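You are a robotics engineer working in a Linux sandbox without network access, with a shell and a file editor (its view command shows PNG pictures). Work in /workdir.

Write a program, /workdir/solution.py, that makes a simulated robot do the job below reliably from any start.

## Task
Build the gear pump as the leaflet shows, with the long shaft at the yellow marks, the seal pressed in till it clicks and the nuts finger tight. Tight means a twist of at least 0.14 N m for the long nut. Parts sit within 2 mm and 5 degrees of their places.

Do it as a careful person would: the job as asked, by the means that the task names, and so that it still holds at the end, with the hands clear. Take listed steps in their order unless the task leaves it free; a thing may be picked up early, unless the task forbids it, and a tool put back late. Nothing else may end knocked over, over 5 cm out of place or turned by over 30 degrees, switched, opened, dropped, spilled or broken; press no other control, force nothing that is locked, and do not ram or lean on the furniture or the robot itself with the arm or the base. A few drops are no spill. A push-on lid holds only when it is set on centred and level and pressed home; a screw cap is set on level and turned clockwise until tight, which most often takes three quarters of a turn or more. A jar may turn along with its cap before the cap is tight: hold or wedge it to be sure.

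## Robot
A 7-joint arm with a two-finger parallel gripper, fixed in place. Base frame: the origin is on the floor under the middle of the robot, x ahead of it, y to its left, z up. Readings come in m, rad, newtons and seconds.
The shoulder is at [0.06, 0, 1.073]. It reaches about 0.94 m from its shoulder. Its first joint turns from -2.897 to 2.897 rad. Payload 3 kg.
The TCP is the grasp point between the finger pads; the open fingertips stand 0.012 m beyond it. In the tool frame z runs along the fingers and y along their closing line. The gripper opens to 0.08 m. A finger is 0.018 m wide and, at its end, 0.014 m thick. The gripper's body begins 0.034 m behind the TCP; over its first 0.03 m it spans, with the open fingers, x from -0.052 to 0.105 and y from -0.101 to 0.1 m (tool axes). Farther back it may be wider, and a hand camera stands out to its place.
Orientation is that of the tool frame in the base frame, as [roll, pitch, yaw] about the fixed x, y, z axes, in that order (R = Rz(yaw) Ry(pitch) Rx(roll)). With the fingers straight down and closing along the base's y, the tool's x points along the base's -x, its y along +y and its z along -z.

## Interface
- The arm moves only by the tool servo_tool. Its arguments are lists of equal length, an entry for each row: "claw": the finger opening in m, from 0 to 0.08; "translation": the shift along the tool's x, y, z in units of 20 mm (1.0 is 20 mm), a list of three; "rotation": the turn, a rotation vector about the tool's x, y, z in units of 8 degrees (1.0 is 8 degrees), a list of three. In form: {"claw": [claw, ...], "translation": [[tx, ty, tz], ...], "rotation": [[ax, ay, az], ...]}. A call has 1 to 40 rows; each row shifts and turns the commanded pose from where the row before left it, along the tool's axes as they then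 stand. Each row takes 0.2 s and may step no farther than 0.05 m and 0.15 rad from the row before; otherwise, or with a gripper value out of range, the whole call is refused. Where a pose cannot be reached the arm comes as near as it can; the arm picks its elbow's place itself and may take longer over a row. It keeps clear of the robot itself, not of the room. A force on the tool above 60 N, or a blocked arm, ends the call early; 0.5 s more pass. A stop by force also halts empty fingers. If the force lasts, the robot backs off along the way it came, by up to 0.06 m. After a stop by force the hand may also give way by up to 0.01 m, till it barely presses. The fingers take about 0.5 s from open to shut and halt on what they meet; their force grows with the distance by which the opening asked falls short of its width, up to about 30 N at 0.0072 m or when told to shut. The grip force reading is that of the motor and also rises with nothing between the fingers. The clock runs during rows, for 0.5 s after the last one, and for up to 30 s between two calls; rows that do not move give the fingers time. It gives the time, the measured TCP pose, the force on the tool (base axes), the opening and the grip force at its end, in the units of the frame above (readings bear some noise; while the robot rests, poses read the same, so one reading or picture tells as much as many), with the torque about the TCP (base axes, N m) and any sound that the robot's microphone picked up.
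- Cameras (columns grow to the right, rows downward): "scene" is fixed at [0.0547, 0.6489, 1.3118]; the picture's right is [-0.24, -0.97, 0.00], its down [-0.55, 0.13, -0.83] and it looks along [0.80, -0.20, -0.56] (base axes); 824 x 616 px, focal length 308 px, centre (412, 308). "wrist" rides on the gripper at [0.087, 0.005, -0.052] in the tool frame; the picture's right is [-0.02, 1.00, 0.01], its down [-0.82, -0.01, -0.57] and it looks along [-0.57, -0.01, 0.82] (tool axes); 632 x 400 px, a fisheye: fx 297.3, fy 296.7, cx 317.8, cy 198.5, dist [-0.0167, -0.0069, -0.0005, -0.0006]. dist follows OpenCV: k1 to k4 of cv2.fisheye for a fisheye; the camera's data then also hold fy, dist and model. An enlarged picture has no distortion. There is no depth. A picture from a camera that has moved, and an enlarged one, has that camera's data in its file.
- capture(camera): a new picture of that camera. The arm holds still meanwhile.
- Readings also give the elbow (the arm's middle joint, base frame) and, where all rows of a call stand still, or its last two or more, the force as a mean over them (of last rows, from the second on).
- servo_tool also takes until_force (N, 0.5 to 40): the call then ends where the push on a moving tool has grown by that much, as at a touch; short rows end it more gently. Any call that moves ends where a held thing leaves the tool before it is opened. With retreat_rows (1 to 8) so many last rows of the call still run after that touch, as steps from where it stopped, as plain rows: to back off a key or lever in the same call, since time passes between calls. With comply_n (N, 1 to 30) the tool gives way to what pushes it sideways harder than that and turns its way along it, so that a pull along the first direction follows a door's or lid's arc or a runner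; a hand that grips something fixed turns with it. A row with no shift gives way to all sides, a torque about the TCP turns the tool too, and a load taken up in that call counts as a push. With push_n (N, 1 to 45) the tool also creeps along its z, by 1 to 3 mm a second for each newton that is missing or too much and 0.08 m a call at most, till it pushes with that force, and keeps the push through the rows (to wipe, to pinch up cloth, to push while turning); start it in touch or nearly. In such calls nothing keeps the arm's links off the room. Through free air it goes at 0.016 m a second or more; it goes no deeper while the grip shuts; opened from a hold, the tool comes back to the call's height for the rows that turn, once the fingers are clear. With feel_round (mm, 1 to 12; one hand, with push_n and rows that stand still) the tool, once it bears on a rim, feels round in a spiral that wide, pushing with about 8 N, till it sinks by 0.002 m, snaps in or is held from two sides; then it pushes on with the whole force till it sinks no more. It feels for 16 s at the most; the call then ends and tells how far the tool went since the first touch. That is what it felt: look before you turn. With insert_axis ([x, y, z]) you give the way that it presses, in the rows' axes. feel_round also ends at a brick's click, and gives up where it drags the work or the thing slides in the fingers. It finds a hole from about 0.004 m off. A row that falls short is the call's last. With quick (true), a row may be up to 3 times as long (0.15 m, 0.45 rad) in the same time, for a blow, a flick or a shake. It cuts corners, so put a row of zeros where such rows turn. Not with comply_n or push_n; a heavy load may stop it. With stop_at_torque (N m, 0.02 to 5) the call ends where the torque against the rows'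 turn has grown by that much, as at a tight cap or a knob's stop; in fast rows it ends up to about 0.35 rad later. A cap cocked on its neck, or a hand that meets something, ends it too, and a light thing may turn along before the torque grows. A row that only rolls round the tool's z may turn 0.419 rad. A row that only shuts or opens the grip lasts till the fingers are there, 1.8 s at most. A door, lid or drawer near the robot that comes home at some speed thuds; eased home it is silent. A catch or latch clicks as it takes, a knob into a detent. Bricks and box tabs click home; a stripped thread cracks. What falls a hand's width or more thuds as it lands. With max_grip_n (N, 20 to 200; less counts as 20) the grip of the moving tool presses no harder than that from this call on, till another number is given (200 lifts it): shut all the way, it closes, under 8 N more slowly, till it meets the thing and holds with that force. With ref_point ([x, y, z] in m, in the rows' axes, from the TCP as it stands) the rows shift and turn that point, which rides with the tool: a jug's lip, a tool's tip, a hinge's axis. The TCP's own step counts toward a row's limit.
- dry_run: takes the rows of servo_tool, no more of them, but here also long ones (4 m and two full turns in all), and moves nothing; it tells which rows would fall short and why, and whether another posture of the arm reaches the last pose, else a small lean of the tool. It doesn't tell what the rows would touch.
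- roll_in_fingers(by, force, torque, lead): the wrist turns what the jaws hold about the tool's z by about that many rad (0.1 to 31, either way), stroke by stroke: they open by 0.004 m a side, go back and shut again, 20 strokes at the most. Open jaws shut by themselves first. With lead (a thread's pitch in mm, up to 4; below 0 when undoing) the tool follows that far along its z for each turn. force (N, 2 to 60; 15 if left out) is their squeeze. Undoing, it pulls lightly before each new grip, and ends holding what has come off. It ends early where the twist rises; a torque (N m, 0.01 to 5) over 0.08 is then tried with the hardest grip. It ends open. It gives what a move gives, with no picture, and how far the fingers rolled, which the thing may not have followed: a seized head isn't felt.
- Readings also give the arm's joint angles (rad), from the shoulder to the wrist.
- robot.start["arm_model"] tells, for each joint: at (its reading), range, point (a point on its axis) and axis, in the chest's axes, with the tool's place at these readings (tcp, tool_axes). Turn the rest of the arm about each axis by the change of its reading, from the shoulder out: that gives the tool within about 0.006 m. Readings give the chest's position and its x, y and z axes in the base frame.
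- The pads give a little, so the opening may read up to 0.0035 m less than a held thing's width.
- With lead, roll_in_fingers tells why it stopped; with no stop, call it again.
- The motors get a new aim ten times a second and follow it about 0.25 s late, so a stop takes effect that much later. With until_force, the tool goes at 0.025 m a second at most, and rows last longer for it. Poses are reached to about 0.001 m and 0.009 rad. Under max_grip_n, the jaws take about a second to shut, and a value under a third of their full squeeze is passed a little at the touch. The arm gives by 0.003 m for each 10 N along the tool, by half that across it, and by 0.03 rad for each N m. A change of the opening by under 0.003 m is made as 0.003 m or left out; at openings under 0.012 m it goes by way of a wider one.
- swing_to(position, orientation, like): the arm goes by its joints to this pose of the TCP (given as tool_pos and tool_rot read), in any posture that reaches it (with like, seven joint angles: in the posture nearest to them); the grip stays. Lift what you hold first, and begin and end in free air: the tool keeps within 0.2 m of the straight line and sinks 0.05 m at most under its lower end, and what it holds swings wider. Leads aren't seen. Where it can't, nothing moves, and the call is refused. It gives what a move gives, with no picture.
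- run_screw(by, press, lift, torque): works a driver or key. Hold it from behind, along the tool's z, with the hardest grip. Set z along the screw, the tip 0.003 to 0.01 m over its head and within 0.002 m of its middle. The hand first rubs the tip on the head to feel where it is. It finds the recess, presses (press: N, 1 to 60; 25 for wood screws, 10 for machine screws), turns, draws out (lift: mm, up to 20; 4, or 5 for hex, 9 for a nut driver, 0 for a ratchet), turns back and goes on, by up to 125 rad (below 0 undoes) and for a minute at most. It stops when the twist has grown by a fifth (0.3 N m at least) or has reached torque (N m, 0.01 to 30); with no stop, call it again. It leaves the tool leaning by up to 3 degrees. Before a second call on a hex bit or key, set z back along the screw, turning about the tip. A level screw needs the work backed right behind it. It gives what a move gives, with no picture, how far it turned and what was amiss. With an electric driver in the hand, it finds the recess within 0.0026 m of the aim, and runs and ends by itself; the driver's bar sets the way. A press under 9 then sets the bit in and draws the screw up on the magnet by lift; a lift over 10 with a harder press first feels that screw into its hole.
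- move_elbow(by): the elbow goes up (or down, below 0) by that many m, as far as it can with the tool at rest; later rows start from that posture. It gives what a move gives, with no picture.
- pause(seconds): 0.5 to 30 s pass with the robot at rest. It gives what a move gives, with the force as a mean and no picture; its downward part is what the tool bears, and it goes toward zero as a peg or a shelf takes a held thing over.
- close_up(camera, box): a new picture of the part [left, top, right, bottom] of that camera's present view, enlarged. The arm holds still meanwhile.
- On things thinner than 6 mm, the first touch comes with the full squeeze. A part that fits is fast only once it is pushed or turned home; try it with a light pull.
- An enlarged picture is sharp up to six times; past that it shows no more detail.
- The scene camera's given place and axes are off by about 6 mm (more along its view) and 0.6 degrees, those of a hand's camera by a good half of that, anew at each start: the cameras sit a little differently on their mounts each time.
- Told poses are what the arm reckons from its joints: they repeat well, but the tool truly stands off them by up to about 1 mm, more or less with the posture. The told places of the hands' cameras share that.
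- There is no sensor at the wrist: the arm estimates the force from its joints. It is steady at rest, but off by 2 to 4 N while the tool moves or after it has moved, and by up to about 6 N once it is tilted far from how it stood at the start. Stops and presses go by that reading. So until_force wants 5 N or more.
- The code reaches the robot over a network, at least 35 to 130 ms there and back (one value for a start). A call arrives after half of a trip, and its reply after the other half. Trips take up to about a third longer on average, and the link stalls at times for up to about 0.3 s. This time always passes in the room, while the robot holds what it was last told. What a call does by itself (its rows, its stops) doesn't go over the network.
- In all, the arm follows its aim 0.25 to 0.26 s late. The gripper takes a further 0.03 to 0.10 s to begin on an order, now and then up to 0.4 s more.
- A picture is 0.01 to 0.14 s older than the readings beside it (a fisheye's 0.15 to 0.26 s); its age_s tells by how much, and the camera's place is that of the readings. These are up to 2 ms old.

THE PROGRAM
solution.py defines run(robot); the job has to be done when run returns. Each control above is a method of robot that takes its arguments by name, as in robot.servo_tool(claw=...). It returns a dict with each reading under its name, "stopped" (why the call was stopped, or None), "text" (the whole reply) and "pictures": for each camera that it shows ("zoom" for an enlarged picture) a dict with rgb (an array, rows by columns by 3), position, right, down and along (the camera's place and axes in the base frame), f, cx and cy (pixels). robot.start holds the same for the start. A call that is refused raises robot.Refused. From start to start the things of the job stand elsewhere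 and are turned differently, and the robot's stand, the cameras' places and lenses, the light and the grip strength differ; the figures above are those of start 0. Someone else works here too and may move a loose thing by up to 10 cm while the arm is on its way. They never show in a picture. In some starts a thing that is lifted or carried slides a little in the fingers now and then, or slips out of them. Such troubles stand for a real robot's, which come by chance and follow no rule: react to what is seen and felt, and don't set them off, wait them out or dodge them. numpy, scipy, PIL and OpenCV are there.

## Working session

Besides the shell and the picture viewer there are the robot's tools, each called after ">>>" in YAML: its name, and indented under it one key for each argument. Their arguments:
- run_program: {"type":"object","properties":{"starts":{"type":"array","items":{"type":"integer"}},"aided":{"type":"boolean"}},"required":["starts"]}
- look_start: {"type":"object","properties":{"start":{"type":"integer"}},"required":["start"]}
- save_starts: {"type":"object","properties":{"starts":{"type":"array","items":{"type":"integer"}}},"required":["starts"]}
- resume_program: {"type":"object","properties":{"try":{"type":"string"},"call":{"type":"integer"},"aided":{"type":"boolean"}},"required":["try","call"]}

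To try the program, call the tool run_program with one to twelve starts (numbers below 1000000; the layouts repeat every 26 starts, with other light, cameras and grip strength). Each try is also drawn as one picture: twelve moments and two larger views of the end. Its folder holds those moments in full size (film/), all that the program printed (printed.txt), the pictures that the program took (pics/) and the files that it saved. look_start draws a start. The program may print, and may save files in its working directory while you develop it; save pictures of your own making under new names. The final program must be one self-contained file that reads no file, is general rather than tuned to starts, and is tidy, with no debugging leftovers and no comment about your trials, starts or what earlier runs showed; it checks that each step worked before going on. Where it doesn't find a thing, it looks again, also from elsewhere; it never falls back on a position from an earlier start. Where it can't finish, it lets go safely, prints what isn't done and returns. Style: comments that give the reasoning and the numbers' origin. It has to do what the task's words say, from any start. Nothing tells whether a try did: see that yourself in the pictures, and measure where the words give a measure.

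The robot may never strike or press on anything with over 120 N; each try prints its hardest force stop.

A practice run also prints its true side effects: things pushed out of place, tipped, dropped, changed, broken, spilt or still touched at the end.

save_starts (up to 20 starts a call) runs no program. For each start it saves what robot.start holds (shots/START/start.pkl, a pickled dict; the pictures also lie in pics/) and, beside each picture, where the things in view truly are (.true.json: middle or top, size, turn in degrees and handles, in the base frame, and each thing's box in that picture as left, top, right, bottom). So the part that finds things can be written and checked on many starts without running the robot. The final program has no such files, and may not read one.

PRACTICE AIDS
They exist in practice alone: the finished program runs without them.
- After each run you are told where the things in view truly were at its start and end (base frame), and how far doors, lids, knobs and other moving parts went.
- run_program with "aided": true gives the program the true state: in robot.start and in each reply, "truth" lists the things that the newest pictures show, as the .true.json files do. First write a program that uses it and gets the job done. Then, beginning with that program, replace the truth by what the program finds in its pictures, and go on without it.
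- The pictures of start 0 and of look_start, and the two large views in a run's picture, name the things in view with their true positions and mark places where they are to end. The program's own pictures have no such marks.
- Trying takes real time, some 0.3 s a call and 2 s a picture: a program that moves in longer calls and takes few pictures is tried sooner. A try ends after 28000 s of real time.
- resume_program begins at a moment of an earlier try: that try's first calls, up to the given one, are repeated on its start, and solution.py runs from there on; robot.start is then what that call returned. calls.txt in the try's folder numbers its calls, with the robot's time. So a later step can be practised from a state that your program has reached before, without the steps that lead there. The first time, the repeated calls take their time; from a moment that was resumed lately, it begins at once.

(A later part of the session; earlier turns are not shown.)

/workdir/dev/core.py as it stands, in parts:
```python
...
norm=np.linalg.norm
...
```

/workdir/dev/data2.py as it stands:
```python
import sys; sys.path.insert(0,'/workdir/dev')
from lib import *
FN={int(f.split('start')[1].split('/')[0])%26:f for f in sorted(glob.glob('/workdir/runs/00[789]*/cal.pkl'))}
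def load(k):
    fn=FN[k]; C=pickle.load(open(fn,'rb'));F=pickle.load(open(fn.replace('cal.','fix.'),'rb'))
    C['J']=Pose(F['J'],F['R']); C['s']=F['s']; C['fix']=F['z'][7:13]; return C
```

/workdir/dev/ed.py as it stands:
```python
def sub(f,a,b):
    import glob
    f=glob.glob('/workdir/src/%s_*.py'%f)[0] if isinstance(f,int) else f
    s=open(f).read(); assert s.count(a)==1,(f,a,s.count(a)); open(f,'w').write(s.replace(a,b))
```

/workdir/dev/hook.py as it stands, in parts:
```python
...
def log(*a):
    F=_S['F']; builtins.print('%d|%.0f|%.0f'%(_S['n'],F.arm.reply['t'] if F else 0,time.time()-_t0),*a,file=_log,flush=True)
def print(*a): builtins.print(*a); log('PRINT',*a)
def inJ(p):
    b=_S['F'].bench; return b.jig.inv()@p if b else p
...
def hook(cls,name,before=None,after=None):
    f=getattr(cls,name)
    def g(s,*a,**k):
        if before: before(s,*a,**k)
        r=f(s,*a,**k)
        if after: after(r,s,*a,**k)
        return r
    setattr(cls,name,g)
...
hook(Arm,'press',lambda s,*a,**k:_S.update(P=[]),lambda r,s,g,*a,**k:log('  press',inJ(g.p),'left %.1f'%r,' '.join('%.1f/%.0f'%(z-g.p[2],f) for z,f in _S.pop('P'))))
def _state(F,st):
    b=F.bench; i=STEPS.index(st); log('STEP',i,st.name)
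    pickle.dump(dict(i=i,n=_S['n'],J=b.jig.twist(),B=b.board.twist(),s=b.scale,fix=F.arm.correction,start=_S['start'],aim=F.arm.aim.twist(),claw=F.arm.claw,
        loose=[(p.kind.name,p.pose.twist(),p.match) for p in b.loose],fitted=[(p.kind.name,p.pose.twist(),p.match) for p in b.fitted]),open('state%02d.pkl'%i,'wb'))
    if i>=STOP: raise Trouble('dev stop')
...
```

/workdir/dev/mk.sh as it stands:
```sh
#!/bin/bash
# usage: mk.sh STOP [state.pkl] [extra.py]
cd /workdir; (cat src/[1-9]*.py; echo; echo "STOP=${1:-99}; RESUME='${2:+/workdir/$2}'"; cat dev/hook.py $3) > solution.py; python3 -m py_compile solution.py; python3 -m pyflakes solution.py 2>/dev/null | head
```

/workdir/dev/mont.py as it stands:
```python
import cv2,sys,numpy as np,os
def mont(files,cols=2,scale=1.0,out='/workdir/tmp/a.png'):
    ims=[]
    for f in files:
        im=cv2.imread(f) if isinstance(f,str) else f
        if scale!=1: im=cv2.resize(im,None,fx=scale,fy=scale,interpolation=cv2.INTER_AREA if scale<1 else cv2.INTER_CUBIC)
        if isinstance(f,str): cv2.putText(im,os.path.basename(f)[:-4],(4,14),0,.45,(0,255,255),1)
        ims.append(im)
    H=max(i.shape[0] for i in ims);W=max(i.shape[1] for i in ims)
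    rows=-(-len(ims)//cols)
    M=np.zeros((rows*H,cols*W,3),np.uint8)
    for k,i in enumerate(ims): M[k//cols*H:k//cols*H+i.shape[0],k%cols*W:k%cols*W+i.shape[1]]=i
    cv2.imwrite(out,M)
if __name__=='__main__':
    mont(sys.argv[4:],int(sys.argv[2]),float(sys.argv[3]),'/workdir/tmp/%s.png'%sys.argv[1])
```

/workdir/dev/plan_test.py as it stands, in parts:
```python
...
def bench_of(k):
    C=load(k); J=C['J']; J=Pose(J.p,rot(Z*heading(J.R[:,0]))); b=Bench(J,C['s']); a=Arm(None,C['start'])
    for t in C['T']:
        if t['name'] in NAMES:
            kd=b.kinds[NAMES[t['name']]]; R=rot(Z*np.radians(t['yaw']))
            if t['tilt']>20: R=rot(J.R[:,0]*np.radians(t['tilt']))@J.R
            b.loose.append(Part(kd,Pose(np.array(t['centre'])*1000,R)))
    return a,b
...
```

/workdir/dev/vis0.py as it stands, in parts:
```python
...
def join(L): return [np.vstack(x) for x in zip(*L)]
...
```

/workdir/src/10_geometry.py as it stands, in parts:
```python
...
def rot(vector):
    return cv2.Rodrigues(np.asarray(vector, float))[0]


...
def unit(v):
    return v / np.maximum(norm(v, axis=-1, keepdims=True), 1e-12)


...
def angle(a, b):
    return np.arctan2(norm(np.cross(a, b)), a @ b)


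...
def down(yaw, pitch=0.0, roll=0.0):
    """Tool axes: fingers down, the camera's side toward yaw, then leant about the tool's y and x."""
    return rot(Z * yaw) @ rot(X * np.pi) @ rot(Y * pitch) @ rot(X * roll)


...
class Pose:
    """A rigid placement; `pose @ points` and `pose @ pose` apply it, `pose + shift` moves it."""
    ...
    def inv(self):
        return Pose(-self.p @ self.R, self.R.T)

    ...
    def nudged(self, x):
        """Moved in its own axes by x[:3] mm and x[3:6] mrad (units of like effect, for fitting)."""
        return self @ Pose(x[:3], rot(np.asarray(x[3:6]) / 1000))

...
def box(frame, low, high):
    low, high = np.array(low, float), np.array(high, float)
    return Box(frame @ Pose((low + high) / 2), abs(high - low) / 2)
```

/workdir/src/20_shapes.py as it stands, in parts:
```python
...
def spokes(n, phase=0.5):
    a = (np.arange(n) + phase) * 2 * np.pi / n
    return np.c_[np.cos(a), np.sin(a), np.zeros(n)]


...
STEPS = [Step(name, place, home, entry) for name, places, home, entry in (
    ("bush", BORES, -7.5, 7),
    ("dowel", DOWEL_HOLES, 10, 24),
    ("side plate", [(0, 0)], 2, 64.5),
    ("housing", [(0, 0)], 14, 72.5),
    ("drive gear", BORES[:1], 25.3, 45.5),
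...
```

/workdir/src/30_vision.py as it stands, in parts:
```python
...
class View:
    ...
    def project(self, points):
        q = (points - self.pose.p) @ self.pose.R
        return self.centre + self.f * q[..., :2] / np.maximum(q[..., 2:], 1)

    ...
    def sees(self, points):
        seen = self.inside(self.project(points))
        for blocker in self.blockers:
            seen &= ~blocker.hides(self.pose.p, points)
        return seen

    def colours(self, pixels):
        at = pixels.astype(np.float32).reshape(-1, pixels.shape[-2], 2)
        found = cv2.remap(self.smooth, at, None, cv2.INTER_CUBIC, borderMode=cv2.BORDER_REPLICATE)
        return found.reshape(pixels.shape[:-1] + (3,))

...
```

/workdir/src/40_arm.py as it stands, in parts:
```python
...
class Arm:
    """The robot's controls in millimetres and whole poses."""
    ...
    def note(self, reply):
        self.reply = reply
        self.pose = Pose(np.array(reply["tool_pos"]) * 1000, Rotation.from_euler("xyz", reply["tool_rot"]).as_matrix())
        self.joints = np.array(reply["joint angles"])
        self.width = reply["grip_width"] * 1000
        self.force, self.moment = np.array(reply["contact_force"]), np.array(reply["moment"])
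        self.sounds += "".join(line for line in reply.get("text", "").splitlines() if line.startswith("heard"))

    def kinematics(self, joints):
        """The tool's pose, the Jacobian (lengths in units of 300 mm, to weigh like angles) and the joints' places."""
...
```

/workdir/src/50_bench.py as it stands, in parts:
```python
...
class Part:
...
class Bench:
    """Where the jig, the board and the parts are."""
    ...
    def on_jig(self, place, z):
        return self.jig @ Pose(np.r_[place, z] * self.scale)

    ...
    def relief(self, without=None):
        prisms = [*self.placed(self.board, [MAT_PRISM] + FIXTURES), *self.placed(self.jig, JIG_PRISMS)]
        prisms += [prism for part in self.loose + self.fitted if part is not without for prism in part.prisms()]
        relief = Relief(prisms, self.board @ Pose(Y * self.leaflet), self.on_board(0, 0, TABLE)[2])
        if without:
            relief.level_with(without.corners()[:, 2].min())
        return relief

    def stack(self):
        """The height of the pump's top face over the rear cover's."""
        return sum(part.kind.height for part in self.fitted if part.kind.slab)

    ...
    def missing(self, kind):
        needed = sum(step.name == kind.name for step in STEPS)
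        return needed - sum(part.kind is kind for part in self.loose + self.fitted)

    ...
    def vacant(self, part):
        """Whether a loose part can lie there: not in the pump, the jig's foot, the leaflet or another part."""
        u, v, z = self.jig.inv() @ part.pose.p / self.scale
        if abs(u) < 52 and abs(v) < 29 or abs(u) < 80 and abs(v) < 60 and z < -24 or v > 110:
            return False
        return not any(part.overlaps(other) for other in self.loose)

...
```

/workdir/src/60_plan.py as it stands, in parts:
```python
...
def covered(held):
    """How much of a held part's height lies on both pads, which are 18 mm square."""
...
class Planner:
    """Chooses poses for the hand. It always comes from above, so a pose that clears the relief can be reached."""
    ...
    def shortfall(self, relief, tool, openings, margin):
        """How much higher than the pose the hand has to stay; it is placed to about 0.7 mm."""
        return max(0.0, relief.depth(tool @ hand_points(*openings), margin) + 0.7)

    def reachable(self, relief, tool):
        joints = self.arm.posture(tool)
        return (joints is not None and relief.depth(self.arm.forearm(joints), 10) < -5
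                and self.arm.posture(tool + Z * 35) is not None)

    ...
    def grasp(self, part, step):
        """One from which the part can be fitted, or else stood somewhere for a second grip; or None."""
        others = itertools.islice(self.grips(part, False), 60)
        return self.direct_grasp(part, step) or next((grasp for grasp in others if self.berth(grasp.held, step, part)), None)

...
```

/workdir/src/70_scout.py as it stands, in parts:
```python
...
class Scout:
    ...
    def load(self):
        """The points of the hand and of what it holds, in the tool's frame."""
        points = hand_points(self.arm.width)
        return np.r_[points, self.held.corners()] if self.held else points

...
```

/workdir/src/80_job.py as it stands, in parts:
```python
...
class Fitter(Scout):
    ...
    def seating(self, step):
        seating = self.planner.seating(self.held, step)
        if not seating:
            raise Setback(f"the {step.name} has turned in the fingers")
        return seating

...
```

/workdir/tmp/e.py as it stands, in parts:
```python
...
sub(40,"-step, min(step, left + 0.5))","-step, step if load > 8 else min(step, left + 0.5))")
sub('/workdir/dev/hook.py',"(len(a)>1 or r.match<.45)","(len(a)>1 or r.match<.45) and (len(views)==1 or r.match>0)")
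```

View /workdir/tmp/a.png

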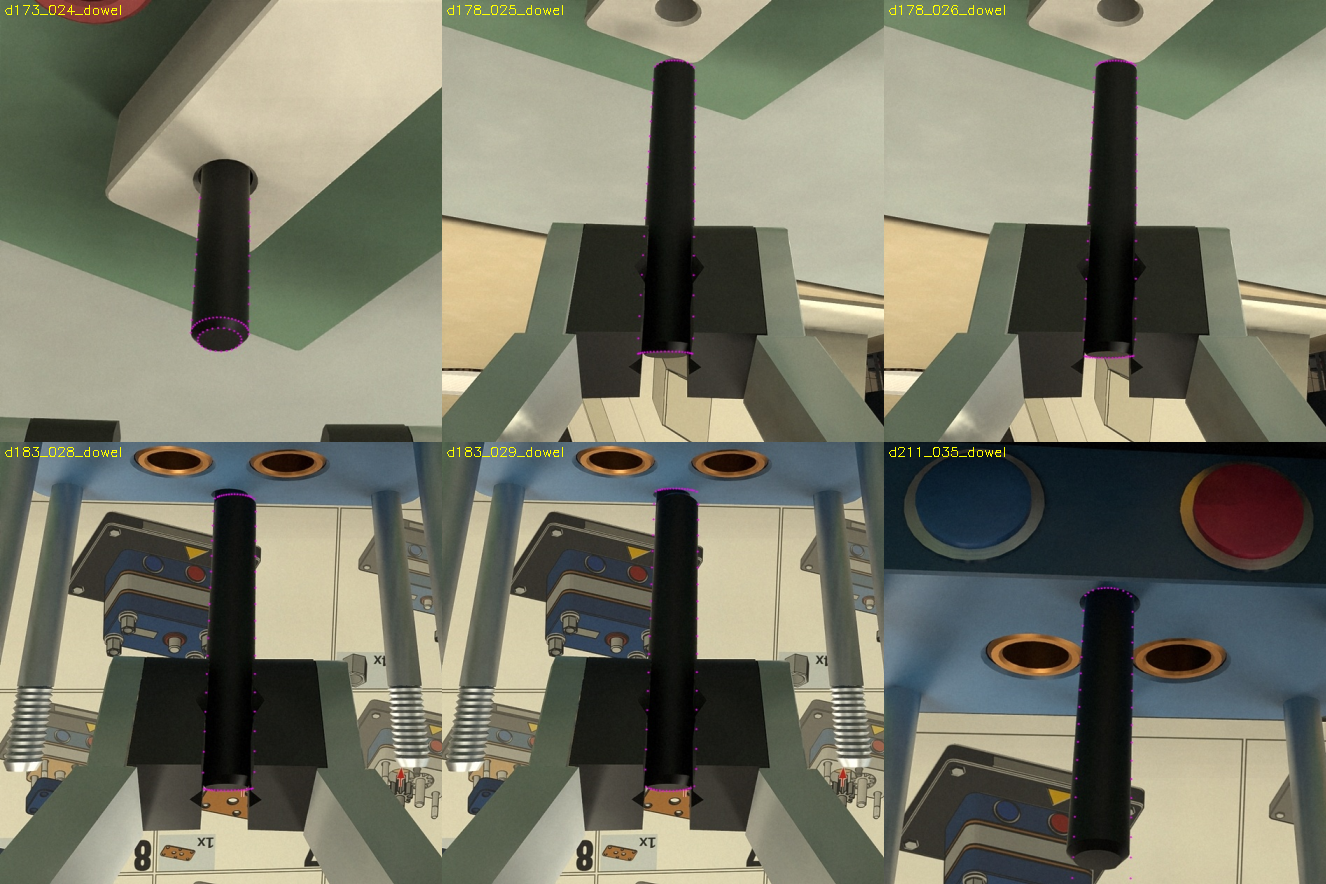

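```bash
cd /workdir && dev/lg 028_start5 | cut -c1-300 | awk '/STEP 6 /,0' | head -50; echo ======; dev/lg 028_start10 | cut -c1-260 | head -40; echo =====;  dev/lg 028_start0 | cut -c1-260 | awk '/STEP 6 /,0' | grep -v "^[0-9|]* jig" | head -32
```

```text
306|450|702 STEP 6 drive gear
306|450|702 pick [157.4 6.5 -1.2]
311|458|707 see drive gear 0.70 d [0.4 -0.6 0.1][-10 -3 -1] J [158 6.7 -1.1]
316|465|718 see drive gear 0.48 d [0.6 0.4 -0][7 -2 56] J [158.2 6.5 30.6]
316|465|718 see drive gear 0.47 d [0.6 0.4 -0][7 -2 57] J [158.2 6.5 30.6]
316|465|718 held [-3.7 -0.2 34.2] [146 6 -989] w 10.9 49.8
320|472|725 jig 0.87 [-0.2 -0.3 0.3][0 0 1]
321|472|726 see drive gear 0.49 d [0.2 0 0.2][0 0 -2] J [-13.9 0 59.7]
321|472|727 see drive gear 0.49 d [0.1 0 0.1][0 0 -3] J [-14 0 59.6]
326|478|760 press [-14.6 -0.3 73.4] left 0.4 5.4/-0 2.5/-1 0.4/1 1.0/1
330|482|836 press [-14.6 -0.3 59.8] left -0.4 6.7/-1 0.7/-1 -0.4/1 -0.1/-1
334|487|848 see drive gear 0.67 d [0.2 -0 0.7][0 -1 4] J [-13 -0 25.3]
334|487|848 STEP 7 idler gear
334|487|848 pick [213.7 6.4 -12.5]
338|495|854 see idler gear 0.53 d [0.2 -0.1 -0.7][-4 -5 5] J [213.9 6.5 -13.3]
343|502|884 see idler gear 0.41 d [-0.1 0.8 0.1][0 0 -137] J [214.2 6.1 19.2]
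343|502|884 see idler gear 0.42 d [-0 0.8 0.1][-1 -2 -134] J [214.2 6 19.2]
343|502|884 held [-5.2 -0.1 25.7] [295 0 -955] w 10.7 49.7
345|504|886 REFUSED swing_to it found no way there; nothing moved
345|504|886 PRINT Not finished: it found no way there; nothing moved Still to be fitted: idler gear, side plate, cover, seal, washer, washer, washer, washer, nut, nut, nut, nut.
345|504|886 set_down
348|512|894 see idler gear 0.39 d [-0.3 0.4 0.3][4 9 -62] J [-29.2 -204.4 4.5]
348|512|894 see idler gear 0.39 d [-0.2 1.7 1.2][25 5 -48] J [-28 -204 5.4]
354|519|942 press [-31.7 -205.7 8.5] left 3.0 3.1/0 3.0/4 3.0/5 3.0/5 3.0/1
359|527|964 END
======
42|47|42 cal [681.2 422.4 791.6][0 0 -906] 0.9757 [-1.7 -0.3 1.6 -2.4 3.2 -0.9]
78|100|156 see dowel 0.60 d [0.3 0.2 0.2][-1 0 0] J [338.5 -15 -17.3]
84|107|161 see washer 0.64 d [0 -0.5 1][0 0 0] J [-322 -179.1 -30.4]
84|107|161 stock [('sid', 0.86, ([-171., 12., -31])), ('sid', 0.85, ([-307., 11., -31])), ('hou', 0.85, ([-371., -197., -31])), ('cov', 0.79, ([11., -213., -30])), ('nut', 0.85, ([337., -109., -34])), ('sea', 0.79, ([388., -33., -36])), ('bus', 0.78, ([-53., 8
84|107|161 STEP 0 bush
84|107|161 pick [-123.9 -221.6 -34.2]
88|116|168 see bush 0.73 d [0.1 0 0.1][0 0 0] J [-123.8 -221.5 -34.1]
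93|123|173 see bush 0.61 d [0.5 -0.3 -0.2][0 0 0] J [-123.9 -222.2 -2.1]
93|123|173 held [1.1 0 13.3] [-150 0 -989] w 15.8 61.5
97|131|181 jig 0.64 [-0.1 0.1 0.2][0 0 0]
98|131|182 see bush 0.59 d [0.2 -0.1 0.1][0 0 0] J [-13.4 -0.3 21.2]
98|131|182 see bush 0.59 d [0.2 -0.1 0.1][0 0 0] J [-13.4 -0.3 21.3]
103|137|195 press [-12.5 0 13.9] left 0.1 6.2/-1 2.5/-1 0.1/-0 0.1/-0
107|142|200 see bush 0.82 d [-0.6 0.2 0.1][0 0 0] J [-13.8 -0.1 -7.2]
107|142|200 STEP 1 bush
107|142|205 pick [-52.9 82.8 -42.1]
111|158|215 see bush 0.43 d [0.6 0.7 -0.5][0 0 0] J [-53.1 83.7 -42.6]
111|158|215 PRINT bush: the bush is not where it was; trying again
142|179|243 stock [('sid', 0.86, ([-171., 11., -31])), ('sid', 0.85, ([-307., 11., -31])), ('hou', 0.85, ([-371., -198., -31])), ('cov', 0.79, ([11., -213., -30])), ('nut', 0.85, ([337., -109., -34])), ('sea', 0.79, ([388., -33., -36])), ('nut', 0.77, ([171., 
142|179|248 pick [-52.9 82.7 -41.9]
146|199|260 see bush 0.63 d [0.9 0.5 -0.5][0 0 0] J [-52.7 83.7 -42.4]
146|199|260 PRINT bush: the bush is not where it was; trying again
177|223|290 stock [('sid', 0.86, ([-171., 11., -31])), ('sid', 0.85, ([-307., 11., -31])), ('hou', 0.85, ([-371., -198., -31])), ('cov', 0.79, ([11., -213., -30])), ('nut', 0.85, ([337., -109., -34])), ('sea', 0.79, ([388., -33., -36])), ('nut', 0.77, ([171., 
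177|223|290 PRINT bush: no bush is to be seen; trying again
207|245|318 stock [('sid', 0.86, ([-171., 11., -31])), ('sid', 0.85, ([-307., 11., -31])), ('hou', 0.85, ([-371., -198., -31])), ('cov', 0.79, ([11., -213., -30])), ('nut', 0.85, ([337., -109., -34])), ('sea', 0.79, ([388., -33., -36])), ('nut', 0.77, ([171., 
207|245|323 pick [-52.9 82.9 -41.9]
211|265|335 see bush 0.67 d [0.5 0.1 -0.6][0 0 0] J [-52.7 83.4 -42.5]
211|265|335 PRINT bush: the bush is not where it was; trying again
242|286|361 stock [('sid', 0.86, ([-171., 11., -31])), ('sid', 0.85, ([-307., 11., -31])), ('hou', 0.85, ([-371., -198., -31])), ('cov', 0.79, ([11., -213., -30])), ('nut', 0.85, ([337., -109., -34])), ('sea', 0.79, ([388., -33., -36])), ('nut', 0.77, ([171., 
242|286|366 pick [-52.8 82.6 -41.5]
246|305|377 see bush 0.56 d [0.5 0.7 -0.9][0 0 0] J [-53 83.5 -42.4]
246|305|377 PRINT bush: the bush is not where it was; trying again
277|329|406 stock [('sid', 0.86, ([-171., 11., -31])), ('sid', 0.85, ([-307., 11., -31])), ('hou', 0.85, ([-371., -198., -31])), ('cov', 0.79, ([11., -213., -30])), ('nut', 0.85, ([337., -109., -34])), ('sea', 0.79, ([388., -33., -36])), ('nut', 0.77, ([171., 
277|329|406 PRINT bush: no bush is to be seen; trying again
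307|351|431 stock [('sid', 0.86, ([-171., 11., -31])), ('sid', 0.85, ([-307., 11., -31])), ('hou', 0.85, ([-371., -198., -31])), ('cov', 0.79, ([11., -213., -30])), ('nut', 0.85, ([337., -109., -34])), ('sea', 0.79, ([388., -33., -36])), ('nut', 0.77, ([171., 
307|351|436 pick [-53.3 83.2 -42.7]
311|371|448 see bush 0.43 d [0.7 -0 0.3][0 0 0] J [-52.8 83.8 -42.4]
311|371|448 PRINT bush: the bush is not where it was; trying again
342|392|474 stock [('sid', 0.86, ([-171., 11., -31])), ('sid', 0.85, ([-307., 11., -31])), ('hou', 0.85, ([-371., -198., -31])), ('cov', 0.79, ([11., -213., -30])), ('nut', 0.85, ([337., -109., -34])), ('sea', 0.79, ([388., -33., -36])), ('nut', 0.77, ([171., 
342|392|479 pick [-52.9 82.5 -42]
=====
382|484|1212 STEP 6 drive gear
382|484|1212 pick [163 9 -1.8]
387|490|1217 see drive gear 0.58 d [-1.2 1 0.8][9 -6 2] J [161.7 8.1 -1]
392|497|1229 see drive gear 0.40 d [0.1 -0.1 -0][0 0 -299] J [161.8 7.8 31.5]
392|497|1229 see drive gear 0.40 d [0.3 -0.1 0.1][-2 1 -305] J [161.5 7.8 31.7]
392|497|1229 held [4.6 0.1 34.9] [-149 -0 -989] w 11.5 29.7
397|503|1237 see drive gear 0.45 d [0.1 -0.1 0][-5 0 7] J [-12.9 0.2 60.4]
397|503|1237 see drive gear 0.46 d [0.1 -0.1 0][-5 0 7] J [-12.9 0.2 60.4]
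403|510|1278 press [-14 -0 75.7] left -1.6 4.5/-0 1.5/0 0.8/2 -1.6/-1 0.2/-1
406|514|1331 press [-14 -0 61.5] left -0.2 6.7/-1 -0.2/-0 -0.2/-0
410|518|1340 see drive gear 0.63 d [0.2 0.7 0.8][0 -1 -2] J [-14.1 -0.4 26.1]
410|518|1340 STEP 7 idler gear
410|518|1340 pick [221.2 9.1 -13.1]
414|524|1345 see idler gear 0.52 d [-1.5 0.3 -1.2][2 0 0] J [220.5 7.8 -14.3]
418|530|1350 see idler gear 0.58 d [0 0 1.2][-1 1 -1] J [220.5 7.8 -13.1]
423|536|1375 see idler gear 0.46 d [-0.4 0.1 0.2][3 6 150] J [220.9 7.9 19.2]
423|536|1375 see idler gear 0.46 d [-0.4 0.1 0.2][3 6 150] J [220.9 7.9 19.2]
423|536|1375 held [2.7 0.1 26.4] [-143 -1 -990] w 11.3 29.7
428|546|1386 see idler gear 0.40 d [0 -0 0][1 0 -3] J [13.8 0.2 48.6]
428|546|1386 see idler gear 0.40 d [0 -0 0][0 0 -4] J [13.8 0.1 48.6]
433|552|1399 press [14.5 0.3 55.5] left -0.6 5.0/-0 2.2/-1 -0.6/-0 -0.2/-0
436|555|1427 press [14.5 0.3 45.9] left -0.3 2.5/1 -0.3/1 -0.1/1
440|559|1438 see idler gear 0.59 d [0.2 -0.3 -0.1][0 0 4] J [13.9 -0 13.7]
440|559|1438 see idler gear 0.60 d [0.2 -0.3 -5.1][-1 -3 3] J [13.9 0 13.7]
440|559|1438 see idler gear 0.60 d [0.2 -0.3 -15.1][-1 -3 4] J [13.9 0 13.7]
440|559|1438 STEP 8 side plate
440|559|1449 PRINT side plate: the fingers find no room at the side plate; trying again
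471|591|1488 stock [('sid', 0.85, ([-314., 14., -32])), ('cov', 0.73, ([-84., -164., -31])), ('nut', 0.81, ([237., -107., -35])), ('sea', 0.8, ([235., -53., -37])), ('nut', 0.78, ([217., -200., -35])), ('nut', 0.74, ([86., -231., -35])), ('nut', 0.73, ([286., 
471|591|1500 PRINT side plate: the fingers find no room at the side plate; trying again
501|621|1534 stock [('sid', 0.85, ([-314., 14., -32])), ('cov', 0.73, ([-84., -164., -31])), ('nut', 0.81, ([237., -107., -35])), ('sea', 0.8, ([235., -53., -37])), ('nut', 0.78, ([217., -200., -35])), ('nut', 0.74, ([86., -231., -35])), ('nut', 0.73, ([286., 
501|621|1546 PRINT side plate: the fingers find no room at the side plate; trying again
531|649|1578 stock [('sid', 0.85, ([-314., 14., -32])), ('cov', 0.73, ([-84., -164., -31])), ('nut', 0.81, ([237., -107., -35])), ('sea', 0.8, ([235., -53., -37])), ('nut', 0.78, ([217., -200., -35])), ('nut', 0.74, ([86., -231., -35])), ('nut', 0.73, ([286., 
```

```bash
cd /workdir && python3 dev/mont.py a 3 0.65 runs/028_start10/d111*.jpg runs/028_start10/d146*.jpg runs/028_start10/d211*.jpg
```

```text
(no output)
```

View /workdir/tmp/a.png

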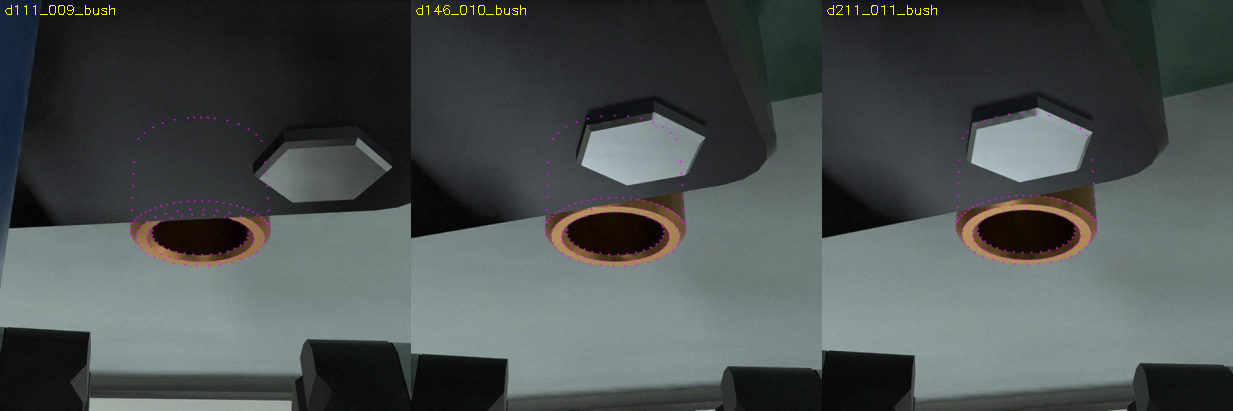

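```bash
cd /workdir && cat > dev/st.py <<'EOF'
from lib import *
def state(path):
    C=pickle.load(open('/workdir/runs/'+path,'rb')); T=lambda x:Pose().nudged(x)
    a=Arm(None,C['start']); b=Bench(T(C['J']),C['s']); b.board=T(C['B']); a.correction=C['fix']; a.aim=T(C['aim'])
    b.loose,b.fitted=([Part(b.kinds[n],T(x),m) for n,x,m in C[k]] for k in ('loose','fitted'))
    return a,b,C
EOF
cat > tmp/t1.py <<'EOF'
from st import *
a,b,C=state('028_start0/state08.pkl'); P=Planner(a,b)
p=[p for p in b.loose if p.kind.name=='side plate'][0]
print(b.jig.inv()@a.shoulder, b.jig.inv()@p.pose, norm(p.pose.p-a.shoulder))
kind=p.kind
for lf in (87,112,162):
  b.leaflet=lf; rel=b.relief(without=p)
  for shift in (30,42):
    for roll in (0,.05,.1):
      row=[]
      for lean in (.15,.3,.45,.6,.75,.9):
        best=None
        for spin,s1,s2,s3 in itertools.product((0,np.pi),(1,-1),(1,-1),(1,-1)):
            R=rot(X*roll*s1)@down(spin,lean*s2); touch=rot(Z*spin)@(shift*s3,0,-1); tool=p.pose@Pose(touch-R[:,2]*9,R)
            tool=tool+Z*P.shortfall(rel,tool,(58,65),1)
            if P.reachable(rel,tool):
                c=covered(Part(kind,tool.inv()@p.pose)); best=max(best or 0,c)
        row.append(best)
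      print(lf,shift,roll,row)
EOF
TO=200 dev/py tmp/t1.py
```

```text
[-27.01 -775.03 281.28] [-314.16 14.29 -32.3 -0.3 -7.35 3141.13] 896.5513532449604
87 30 0 [None, None, None, None, None, None]
87 30 0.05 [None, None, None, None, 0, 0]
87 30 0.1 [None, (1.0001775003776034), (0.2400426000906248), 0, 0, 0]
87 42 0 [None, None, None, None, None, None]
87 42 0.05 [None, None, None, 0, 0, 0]
87 42 0.1 [None, (1.0001775003776034), (0.2400426000906248), 0, 0, 0]
112 30 0 [None, None, None, None, None, None]
112 30 0.05 [None, None, None, None, 0, 0]
112 30 0.1 [None, (1.0001775003776034), (0.2400426000906248), 0, 0, 0]
112 42 0 [None, None, None, None, None, None]
112 42 0.05 [None, None, None, 0, 0, 0]
112 42 0.1 [None, (1.0001775003776034), (0.2400426000906248), 0, 0, 0]
162 30 0 [None, None, None, None, None, None]
162 30 0.05 [None, None, None, None, 0, 0]
162 30 0.1 [None, (1.0001775003776034), (0.2400426000906248), 0, 0, 0]
162 42 0 [None, None, None, None, None, None]
162 42 0.05 [None, None, None, 0, 0, 0]
162 42 0.1 [None, (1.0001775003776034), (0.2400426000906248), 0, 0, 0]
```

```bash
cd /workdir
cat > tmp/e1.py <<'EOF'
from ed import sub
sub(30,'''    r, g, b = view.colours(view.project(pose @ core)).T
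''','''    r, g, b = view.colours(view.project(pose @ core)).T
''')
sub(30,'''    return np.mean(warm if kind.name in ("bush", "seal") else ~warm & dark if kind.name in ("dowel", "washer") else ~warm) > 0.45
''','''    right = warm if kind.name in ("bush", "seal") else ~warm & dark if kind.name in ("dowel", "washer") else ~warm
    return right.mean() > 0.45 or right.any() and right.sum() > 0.45 * view.sees(pose @ core).sum()
''')
sub(30,'''    core = spokes(12) * (kind.size[0] / 2 - 2) + Z * np.linspace(-0.2, 0.4, 12)[:, None] * kind.height
''','''    core = spokes(12) * (kind.size[0] / 2 - 1.5) + Z * np.tile((-0.1, 0.2, 0.5), 4)[:, None] * kind.height
''')
sub(50,'''        """The pump, the rack and the studs, a little shrunk so that what lies on them still shows."""
        s = self.scale
        return [box(self.jig, np.array([-51, -28, -25]) * s, (51 * s, 28 * s, self.stack() - 2.5)),
''','''        """The pump, its foot, the rack and the studs, a little shrunk so that what lies on them still shows."""
        s = self.scale
        return [box(self.jig, np.array([-51, -28, -25]) * s, (51 * s, 28 * s, self.stack() - 2.5)),
                box(self.jig, np.array([-79, -59, -42]) * s, np.array([79, 59, -27.5]) * s),
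''')
sub(50,'''            # A small ring's tilt is hard to see, so a new tilt is believed only if it fits clearly better.''','''            # A thin part's tilt toward the camera is hard to see, so it is believed only if it fits clearly better.''')
sub(50,'''(0.04 if kind.size.max() < 30 else 0)''','''(0.06 if kind.size[0] < 25 else 0)''')
sub(50,'''
    def admit(self, parts, least):
        for part in sorted(parts, key=lambda part: -part.match):
            if part.match > least and self.missing(part.kind) > 0 and self.vacant(part):
                self.loose.append(part)
''','')
sub(80,'''part.match + 0.03 * (part is seen))''','''part.match + 0.08 * (part is seen))''')
sub(40,'''        self.note(self.robot.swing_to(position=(pose.p / 1000).tolist(), orientation=angles.tolist(), like=joints.tolist()))
''','''        try:
            self.note(self.robot.swing_to(position=(pose.p / 1000).tolist(), orientation=angles.tolist(), like=joints.tolist()))
        except self.robot.Refused:  # then rows have to trace the same way
            way = [self.kinematics(between)[0] for between in np.linspace(self.joints, joints, 7)[1:-1]]
            return next(filter(None, map(self.move, way + [pose])), None)
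''')
EOF
dev/py tmp/e1.py; dev/mk.sh 17 runs/028_start1/state15.pkl; sed -n 508,514p runs/028_start1/calls.txt | cut -c1-150
cat > tmp/t2.py <<'EOF'
from plan_test import *
for k in range(26):
    a,b=bench_of(k); P=Planner(a,b); out=[]
    for p in b.loose: p.pose=p.pose+unit((p.pose.p-a.shoulder)*[1,1,0])*4
    for st in STEPS:
        kd=b.kinds[st.name]; L=sorted([p for p in b.loose if p.kind is kd],key=lambda p:norm(p.pose.p-a.shoulder))
        if L:
            p=L[0]; r=norm((p.pose.p-a.shoulder)[:2])
            if r>785:
              g=P.grasp(p,st)
              if not g: out.append('NONE:%s%s r%.0f'%(st.name,(b.jig.inv()@p.pose.p).round(),r))
              else:
                s=st.name[:2]+'%.0f r%.0f'%(angle(g.tool.axis,-Z)*100,r)+('' if g.opening-kd.grip>15 else 'o%.0f'%(g.opening-kd.grip))
                if not P.seating(g.held,st): s+='B c%.1f'%covered(g.held)
                out.append(s)
            b.loose.remove(p)
        b.fitted.append(Part(kd,b.on_jig(st.place,st.home)))
    print(k,' | '.join(out),flush=True)
EOF
(TO=1500 dev/py tmp/t2.py > tmp/t2.out &)
```

```text
508 672.9 s servo_tool
509 674.0 s servo_tool
510 675.4 s servo_tool
511 676.7 s pause
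512 676.8 s close_up
513 677.6 s servo_tool
514 680.6 s swing_to
```

```bash
cd /workdir && cat > tmp/e2.py <<'EOF'
from ed import sub
H='/workdir/dev/hook.py'
sub(H,'''                return r
            return f
''','''                if _S.get('V'):
                    if n=='close_up' and 'truth' in r: log('   T',[(inJ(np.array(t['centre'])*1000),t.get('yaw'),t.get('tilt')) for t in r['truth'] if 'nut' in t['name'] and norm(inJ(np.array(t['centre'])*1000)[:2])<60])
                    elif 'tool_pos' in r and n!='pause': log('   V',n,len(k.get('claw',[])),inJ(np.array(r['tool_pos'])*1000),r['contact_force'],r['moment'],r['grip_width'],'q7 %.2f'%r['joint angles'][6])
                return r
            return f
''')
sub(H,'''def _state(F,st):''','''hook(Fitter,'screw_on',lambda *a:_S.update(V=1),lambda *a:_S.update(V=0))
def _state(F,st):''')
EOF
dev/py tmp/e2.py; dev/mk.sh 16 runs/028_start1/state15.pkl; python3 -c "
import json;d=json.load(open('shots/1/pics/000_wrist.true.json'));print(type(d), d[:2] if isinstance(d,list) else list(d)[:5])"; grep -n "truth" dev/core.py dev/exp.py | head
```

```text
<class 'dict'> ['time_s', 'things']
```

```bash
cd /workdir && python3 -c "
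import json;d=json.load(open('shots/1/pics/000_wrist.true.json'));print(d['things'][:2])"; grep -rn "truth" runs/02[0-4]*/solution.py | head -5 | cut -c1-260; cat dev/data2.py
```

```text
[{'name': 'drive gear', 'centre': [0.654, 0.39, 0.78], 'size': [0.032, 0.031, 0.076], 'yaw': -39.0, 'tilt': 0, 'foot_top_z': [0.742, 0.818], 'box': [422, 243, 455, 291]}, {'name': 'idler gear', 'centre': [0.699, 0.353, 0.768], 'size': [0.032, 0.031, 0.054], 'yaw': -39.0, 'tilt': 0, 'foot_top_z': [0.742, 0.795], 'box': [390, 269, 418, 300]}]
runs/022_start0/solution.py:582:        print([t for t in a.robot.capture(camera='wrist')['truth'] if t['name']=='long nut'][:1])
runs/024_start140/solution.py:1014:            for t in r.get('truth',[]): T[(t['name'],tuple(t['centre']))]=t
runs/024_start140/solution.py:1018:            for t in r.get('truth',[]): T[(t['name'],tuple(t['centre']))]=t
runs/024_start140/solution.py:1020:    for t in robot.start['truth']: T[(t['name'],tuple(t['centre']))]=t
runs/024_start144/solution.py:1014:            for t in r.get('truth',[]): T[(t['name'],tuple(t['centre']))]=t
import sys; sys.path.insert(0,'/workdir/dev')
from lib import *
FN={int(f.split('start')[1].split('/')[0])%26:f for f in sorted(glob.glob('/workdir/runs/00[789]*/cal.pkl'))}
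def load(k):
    fn=FN[k]; C=pickle.load(open(fn,'rb'));F=pickle.load(open(fn.replace('cal.','fix.'),'rb'))
    C['J']=Pose(F['J'],F['R']); C['s']=F['s']; C['fix']=F['z'][7:13]; return C
```

>>> resume_program:
  try: "028_start1"
  call: 512
  aided: true

```text
start 1: the program ran to its end; ended at 869 s after 119 calls; force stops 0; side effects: the hand isn't clear of gp nut0; picture: runs/029_start1/film.png
truly, at the start (base frame, m): drive gear middle [0.654, 0.39, 0.78], turned -39.0 degrees; idler gear middle [0.699, 0.353, 0.768], turned -39.0 degrees; journal bush middle [0.512, 0.273, 0.747], turned 86.0 degrees; dowel pin middle [0.744, 0.317, 0.764], turned 100.0 degrees; side plate middle [0.396, 0.608, 0.75], turned -39.0 degrees; journal bush middle [0.512, 0.354, 0.747], turned 27.0 degrees; dowel pin middle [0.789, 0.28, 0.764], turned 145.0 degrees; side plate middle [0.288, 0.696, 0.75], turned -39.0 degrees; gear housing middle [0.32, 0.36, 0.75], turned 66.0 degrees; pump front cover middle [0.146, 0.482, 0.751], turned 106.0 degrees; thick washer middle [0.152, 0.554, 0.75], turned -55.0 degrees; thick washer middle [0.192, 0.523, 0.75], turned -32.0 degrees; thick washer middle [0.233, 0.49, 0.75], turned 137.0 degrees; thick washer middle [0.273, 0.455, 0.75], turned 126.0 degrees; shaft seal middle [0.751, 0.202, 0.745], turned -22.0 degrees; long nut middle [0.521, 0.234, 0.747], turned 87.0 degrees
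truly, at the end (base frame, m): drive gear middle [0.513, 0.496, 0.807], turned -39.0 degrees; side plate middle [0.523, 0.487, 0.784], turned -39.0 degrees; side plate middle [0.523, 0.487, 0.808], turned -39.0 degrees; gear housing middle [0.523, 0.487, 0.796], turned 141.0 degrees; pump front cover middle [0.523, 0.487, 0.821], turned -39.0 degrees; thick washer middle [0.545, 0.446, 0.834], turned -47.0 degrees; thick washer middle [0.479, 0.499, 0.834], turned -35.0 degrees; thick washer middle [0.568, 0.475, 0.834], turned 132.0 degrees; thick washer middle [0.503, 0.528, 0.833], turned 125.0 degrees; shaft seal middle [0.513, 0.496, 0.829], turned -22.0 degrees; long nut middle [0.502, 0.528, 0.842], turned 155.0 degrees; long nut middle [0.622, 0.253, 0.747], turned -128.0 degrees; long nut middle [0.601, 0.104, 0.747], turned 56.0 degrees; long nut middle [0.721, 0.194, 0.747], turned 103.0 degrees; pump rear cover middle [0.523, 0.487, 0.792], turned -39.0 degrees; gear pump board middle [0.468, 0.42, 0.745], turned -39.0 degrees
nut: the nut caught on something 2 mm early; trying again
nut: the nut caught on something 2 mm early; trying again
nut: the nut caught on something 2 mm early; trying again
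nut: the nut caught on something 2 mm early; trying again
nut: the nut caught on something 2 mm early; trying again
nut: the nut caught on something 2 mm early; trying again
CRASH
```

```bash
cd /workdir; dev/lg 029_start1 | cut -c1-300; cat tmp/t2.out
```

```text
513|678|1301 STEP 15 nut
513|678|1301 pick [158.4 -197.8 -35.8]
518|687|1307 see nut 0.84 d [0.2 0.1 0.7][0 0 5] J [158.4 -197.6 -35.1]
523|693|1314 see nut 0.68 d [-0.4 0.5 -0.1][0 0 -7] J [158.1 -197.6 -3.3]
523|693|1314 held [-0.7 0.1 7.1] [0 -0 -1000] w 12.4 43.3
527|698|1321 jig 0.83 [0.2 0.1 -0][0 0 0]
528|698|1322 see nut 0.70 d [0.1 -0.3 0.2][0 0 4] J [-41.1 19.2 84.6]
534|705|1418 press [-41.5 19 74.2] left 2.2 2.2/-0 2.2/5 2.2/5 2.2/4 2.3/-0
535|706|1432 PRINT nut: the nut caught on something 2 mm early; trying again
537|707|1434 jig 0.83 [-0.2 -0 -0][0 0 0]
538|707|1435 see nut 0.70 d [-0.1 0 -0.2][0 0 6] J [-41.5 18.9 83.6]
544|714|1531 press [-42.2 19.1 74.4] left 2.2 2.2/1 2.2/4 2.2/6 2.2/5 2.2/-0
545|715|1543 PRINT nut: the nut caught on something 2 mm early; trying again
547|716|1545 jig 0.83 [-0.2 -0.1 -0.1][0 0 2]
548|716|1546 see nut 0.70 d [-0 -0 -0.1][0 0 0] J [-41.4 19.1 83.7]
554|723|1636 press [-41 18.6 74.5] left 2.1 2.1/-1 2.1/4 2.1/4 2.1/5 2.1/-2
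555|724|1648 PRINT nut: the nut caught on something 2 mm early; trying again
557|726|1651 jig 0.84 [0.1 -0.5 0][0 0 4]
558|726|1652 see nut 0.69 d [-0.2 0.3 0][0 0 2] J [-42.2 19.8 84]
564|732|1755 press [-41.1 19.8 74.5] left 2.0 2.0/-1 2.0/4 2.0/7 2.0/6 2.0/-0
565|734|1771 PRINT nut: the nut caught on something 2 mm early; trying again
567|735|1773 jig 0.84 [-0.1 0.3 0.1][0 0 -2]
568|735|1774 see nut 0.72 d [-0.1 0.1 -0.1][0 0 0] J [-42 19 83.5]
574|742|1866 press [-41.5 18.6 74.6] left 2.1 2.1/-1 2.1/3 2.1/7 2.1/4 2.1/-0
575|743|1879 PRINT nut: the nut caught on something 2 mm early; trying again
577|744|1881 jig 0.84 [-0.2 -0.3 -0.1][0 0 4]
578|744|1882 see nut 0.70 d [0 -0.1 -0.1][0 0 -1] J [-41.8 19.2 84]
584|751|1978 press [-40.4 19.2 74.7] left 2.0 2.0/0 2.0/4 2.0/5 2.0/5 2.0/0
585|752|1992 PRINT nut: the nut caught on something 2 mm early; trying again
587|754|1995 jig 0.84 [0.2 0 0.4][0 0 -1]
588|754|1995 see nut 0.70 d [-0 0.1 0.1][0 0 2] J [-41.3 19 84]
594|761|2088 press [-41.6 19.5 74.7] left 1.8 1.8/-2 1.8/3 1.8/5 1.8/4 1.8/-1
595|761|2140 V servo_tool 12 [-42 18.1 76] [1.0, 1.3, -2.8] [-0.37, 0.12, -0.11] 0.0124 q7 -0.14
596|764|2146 V servo_tool 3 [-41.9 18.3 76.3] [0.7, 0.4, -0.3] [-0.26, 0.09, -0.08] 0.0182 q7 -0.13
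598|766|2147 T [(([-41.9, 18.4, 68.8]), -9.0, 0)]
598|766|2147 see nut 0.84 d [0 -0.2 -0.5][0 0 6] J [-42.1 18.9 68.5]
599|766|2148 T [(([-41.9, 18.4, 68.8]), -9.0, 0)]
599|766|2148 jig 0.71 [-0.2 0.1 -0.3][0 0 1]
600|766|2149 V servo_tool 2 [-42.2 19 76.5] [0.6, 0.0, -0.2] [-0.1, 0.13, 0.11] 0.0182 q7 -0.14
600|768|2149 run_down 36.0
601|768|2162 V servo_tool 11 [-42 18.9 74.8] [0.0, 1.0, -0.4] [-0.21, -0.07, 0.09] 0.0125 q7 -3.00
602|771|2236 V servo_tool 13 [-42.1 19 74.2] [1.2, 0.8, -3.1] [-0.3, 0.11, 0.08] 0.0125 q7 1.73
603|775|2274 V servo_tool 16 [-41.9 19.2 74.9] [-0.9, 0.0, -0.4] [-0.19, 0.04, -0.09] 0.0124 q7 -3.03
604|780|2362 V servo_tool 14 [-42.4 19.1 74] [-3.1, 1.7, -0.3] [-0.33, 0.09, -0.06] 0.0124 q7 1.92
605|785|2385 V servo_tool 16 [-41.8 18.6 73.1] [0.6, 1.2, -0.7] [-0.27, 0.11, 0.08] 0.0125 q7 -2.85
606|790|2461 V servo_tool 13 [-41.8 18.7 72] [0.7, 1.2, 0.0] [-0.36, 0.1, -0.07] 0.0125 q7 1.92
607|794|2482 V servo_tool 16 [-41.8 18.7 72.7] [0.1, -0.4, -1.1] [-0.28, 0.09, 0.05] 0.0124 q7 -2.85
608|798|2564 V servo_tool 13 [-42 18.8 71.7] [1.0, -0.2, -0.3] [-0.01, 0.24, 0.03] 0.0124 q7 1.93
609|802|2597 V servo_tool 16 [-41.7 19.3 73.3] [-1.2, -0.9, 3.1] [-0.2, 0.08, 0.02] 0.0124 q7 -2.84
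610|807|2672 V servo_tool 13 [-41.9 19 72.2] [-0.5, 0.8, 2.1] [-0.22, 0.01, 0.06] 0.0124 q7 1.92
611|811|2689 V servo_tool 16 [-41.7 18.9 70.1] [0.2, 1.2, -1.3] [-0.3, 0.09, 0.08] 0.0125 q7 -2.84
612|816|2763 V servo_tool 13 [-41.8 18.9 69.3] [1.0, 1.6, -2.7] [-0.34, 0.13, 0.08] 0.0125 q7 1.92
613|819|2782 V servo_tool 16 [-41.8 18.5 70] [1.2, -0.2, -0.4] [-0.34, 0.08, 0.02] 0.0124 q7 -2.83
614|824|2834 V servo_tool 11 [-41.4 18.9 69] [-0.1, 0.8, -0.9] [-0.52, 0.26, 0.0] 0.0124 q7 1.14
615|827|2840 V servo_tool 3 [-41.3 18.9 68.8] [0.2, 1.1, -1.1] [-0.52, 0.12, -0.09] 0.0182 q7 1.13
615|829|2840 ran [-41.3 18.9 68.8] [1.3 0.8 -0.5 1.6 0.5 0.9 1.1]
617|830|2842 T [(([-41.7, 18.3, 61.1]), 89.0, 0)]
617|830|2842 see nut 0.80 d [0.3 -0.5 0.4][0 0 -6] J [-42 18.8 61.8]
618|830|2843 T [(([-41.7, 18.3, 61.1]), 89.0, 0)]
618|830|2843 jig 0.66 [0 -0.1 -0][0 0 1]
619|830|2844 V servo_tool 2 [-41.2 19.1 69.1] [0.2, 1.0, -1.0] [-0.51, 0.12, -0.09] 0.0182 q7 1.13
619|832|2844 run_down 4.8
620|832|2859 V servo_tool 14 [-41.5 19 68.6] [2.0, 1.5, -0.2] [-0.22, 0.23, 0.04] 0.0125 q7 -2.65
621|836|2917 V servo_tool 12 [-41.6 18.7 67.6] [0.7, -0.4, -0.3] [-0.19, 0.25, -0.01] 0.0125 q7 1.69
622|839|2922 V servo_tool 3 [-41.8 19 68.6] [1.4, 0.1, -0.6] [-0.21, 0.26, 0.06] 0.0185 q7 1.69
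622|840|2922 ran [-41.8 19 68.6] [1.4 0.8 -0.6 1.6 0.6 0.9 1.7]
624|841|2924 T [(([-41.7, 18.4, 60.2]), 175.0, 0)]
624|841|2924 see nut 0.80 d [-0.3 -0.2 -0.2][0 0 1] J [-41.8 19.4 60.9]
625|841|2925 T [(([-41.7, 18.4, 60.2]), 175.0, 0)]
625|841|2925 jig 0.65 [0.4 0.3 -0][0 0 -1]
626|841|2934 ! servo_tool None out of reach, approached as far as the arm can: row 7 (row 7: joint 7 at its end (1 is at the shoulder); short by 0.001 m and 0.105 rad) [-41.7 18.5 68.8] [-0.4, 0.8, -0.4] 0.0185
626|841|2934 V servo_tool 10 [-41.7 18.5 68.8] [-0.4, 0.8, -0.4] [-0.25, 0.0, -0.05] 0.0185 q7 2.07
627|844|3048 ! roll_in_fingers the twist at the wrist rose to the torque asked for fingers rolled: 0.541 | strokes: 2 | stopped: the twist at the wrist rose to the torque asked for [-42.1 18.7 67.7] [-0.1, 0.7, -0.5] 0.0227
627|844|3048 V roll_in_fingers 0 [-42.1 18.7 67.7] [-0.1, 0.7, -0.5] [-0.31, -0.02, 0.06] 0.0227 q7 -1.34
629|867|3049 T [(([-42.1, 18.1, 60.2]), 155.0, 0)]
629|867|3049 see nut 0.75 d [-0.1 0.2 0.2][0 0 2] J [-41.9 18.7 60.4]
630|867|3050 T [(([-42.1, 18.1, 60.2]), 155.0, 0)]
630|867|3050 jig 0.65 [-0.1 -0.2 -0.4][0 0 -1]
631|867|3051 V servo_tool 4 [-42.1 18.5 87.8] [0.1, 0.6, -1.4] [-0.31, 0.08, 0.01] 0.0227 q7 -1.33
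631|869|3051 STEP 16 nut
631|869|3051 Traceback (most recent call last):
 File "solution.py", line 1636, in run
 for s in STEPS[C['i']:]: F.fit_part(s)
 ~~~~~~~~~~^^^
 File "solution.py", line 1582, in g
 if before: before(s,*a,**k)
 ~~~~~~^^^^^^^^^^
 File "solution.py", line 1608, in _state
 if i>=STOP: raise Trouble('dev stop')
 ^^^^^^^^^^^^^^^^^^^^^^^^^
<run_path>.Trouble: dev stop

631|869|3051 END
0 do30 r832 | do45 r868 | si4 r806 | dr15 r810 | id15 r826 | NONE:side plate[-317 18 -31] r843
1 
2 do15 r805 | do30 r839
3 
4 do30 r838 | do75 r889B c17.1 | dr15 r814 | id0 r788 | si0 r791 | se15 r827
5 do30 r848 | do75 r896B c15.8 | dr15 r821 | id30 r843 | si0 r791
6 
7 bu15 r791 | do45 r859 | do45 r863 | dr15 r810 | id15 r832
8 do45 r864 | do45 r866 | dr15 r815 | id30 r838 | se0 r789
9 do15 r811 | do45 r858 | dr0 r796 | id15 r813 | si10 r819B c3.1
10 NONE:bush[-53 87 -42] r836 | do15 r827 | do30 r836 | dr0 r789 | id15 r806 | si15 r807 | se30 r845
11 bu15 r821 | do30 r843 | do45 r868 | dr0 r801 | id15 r820 | si4 r804 | se0 r797
12 bu15 r822 | do0 r797 | do30 r834
13 bu15 r815 | do0 r790
14 bu15 r814 | do30 r841 | do45 r878 | dr0 r789 | id15 r814 | se0 r793
15 do0 r799
Traceback (most recent call last):
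 File "/workdir/tmp/t2.py", line 3, in <module>
 a,b=bench_of(k); P=Planner(a,b); out=[]
 ~~~~~~~~^^^
 File "/workdir/dev/plan_test.py", line 3, in bench_of
 C=load(k); J=C['J']; J=Pose(J.p,rot(Z*heading(J.R[:,0]))); b=Bench(J,C['s']); a=Arm(None,C['start'])
 File "/workdir/dev/data2.py", line 5, in load
 fn=FN[k]; C=pickle.load(open(fn,'rb'));F=pickle.load(open(fn.replace('cal.','fix.'),'rb'))
 ~~^^^
KeyError: 16
```

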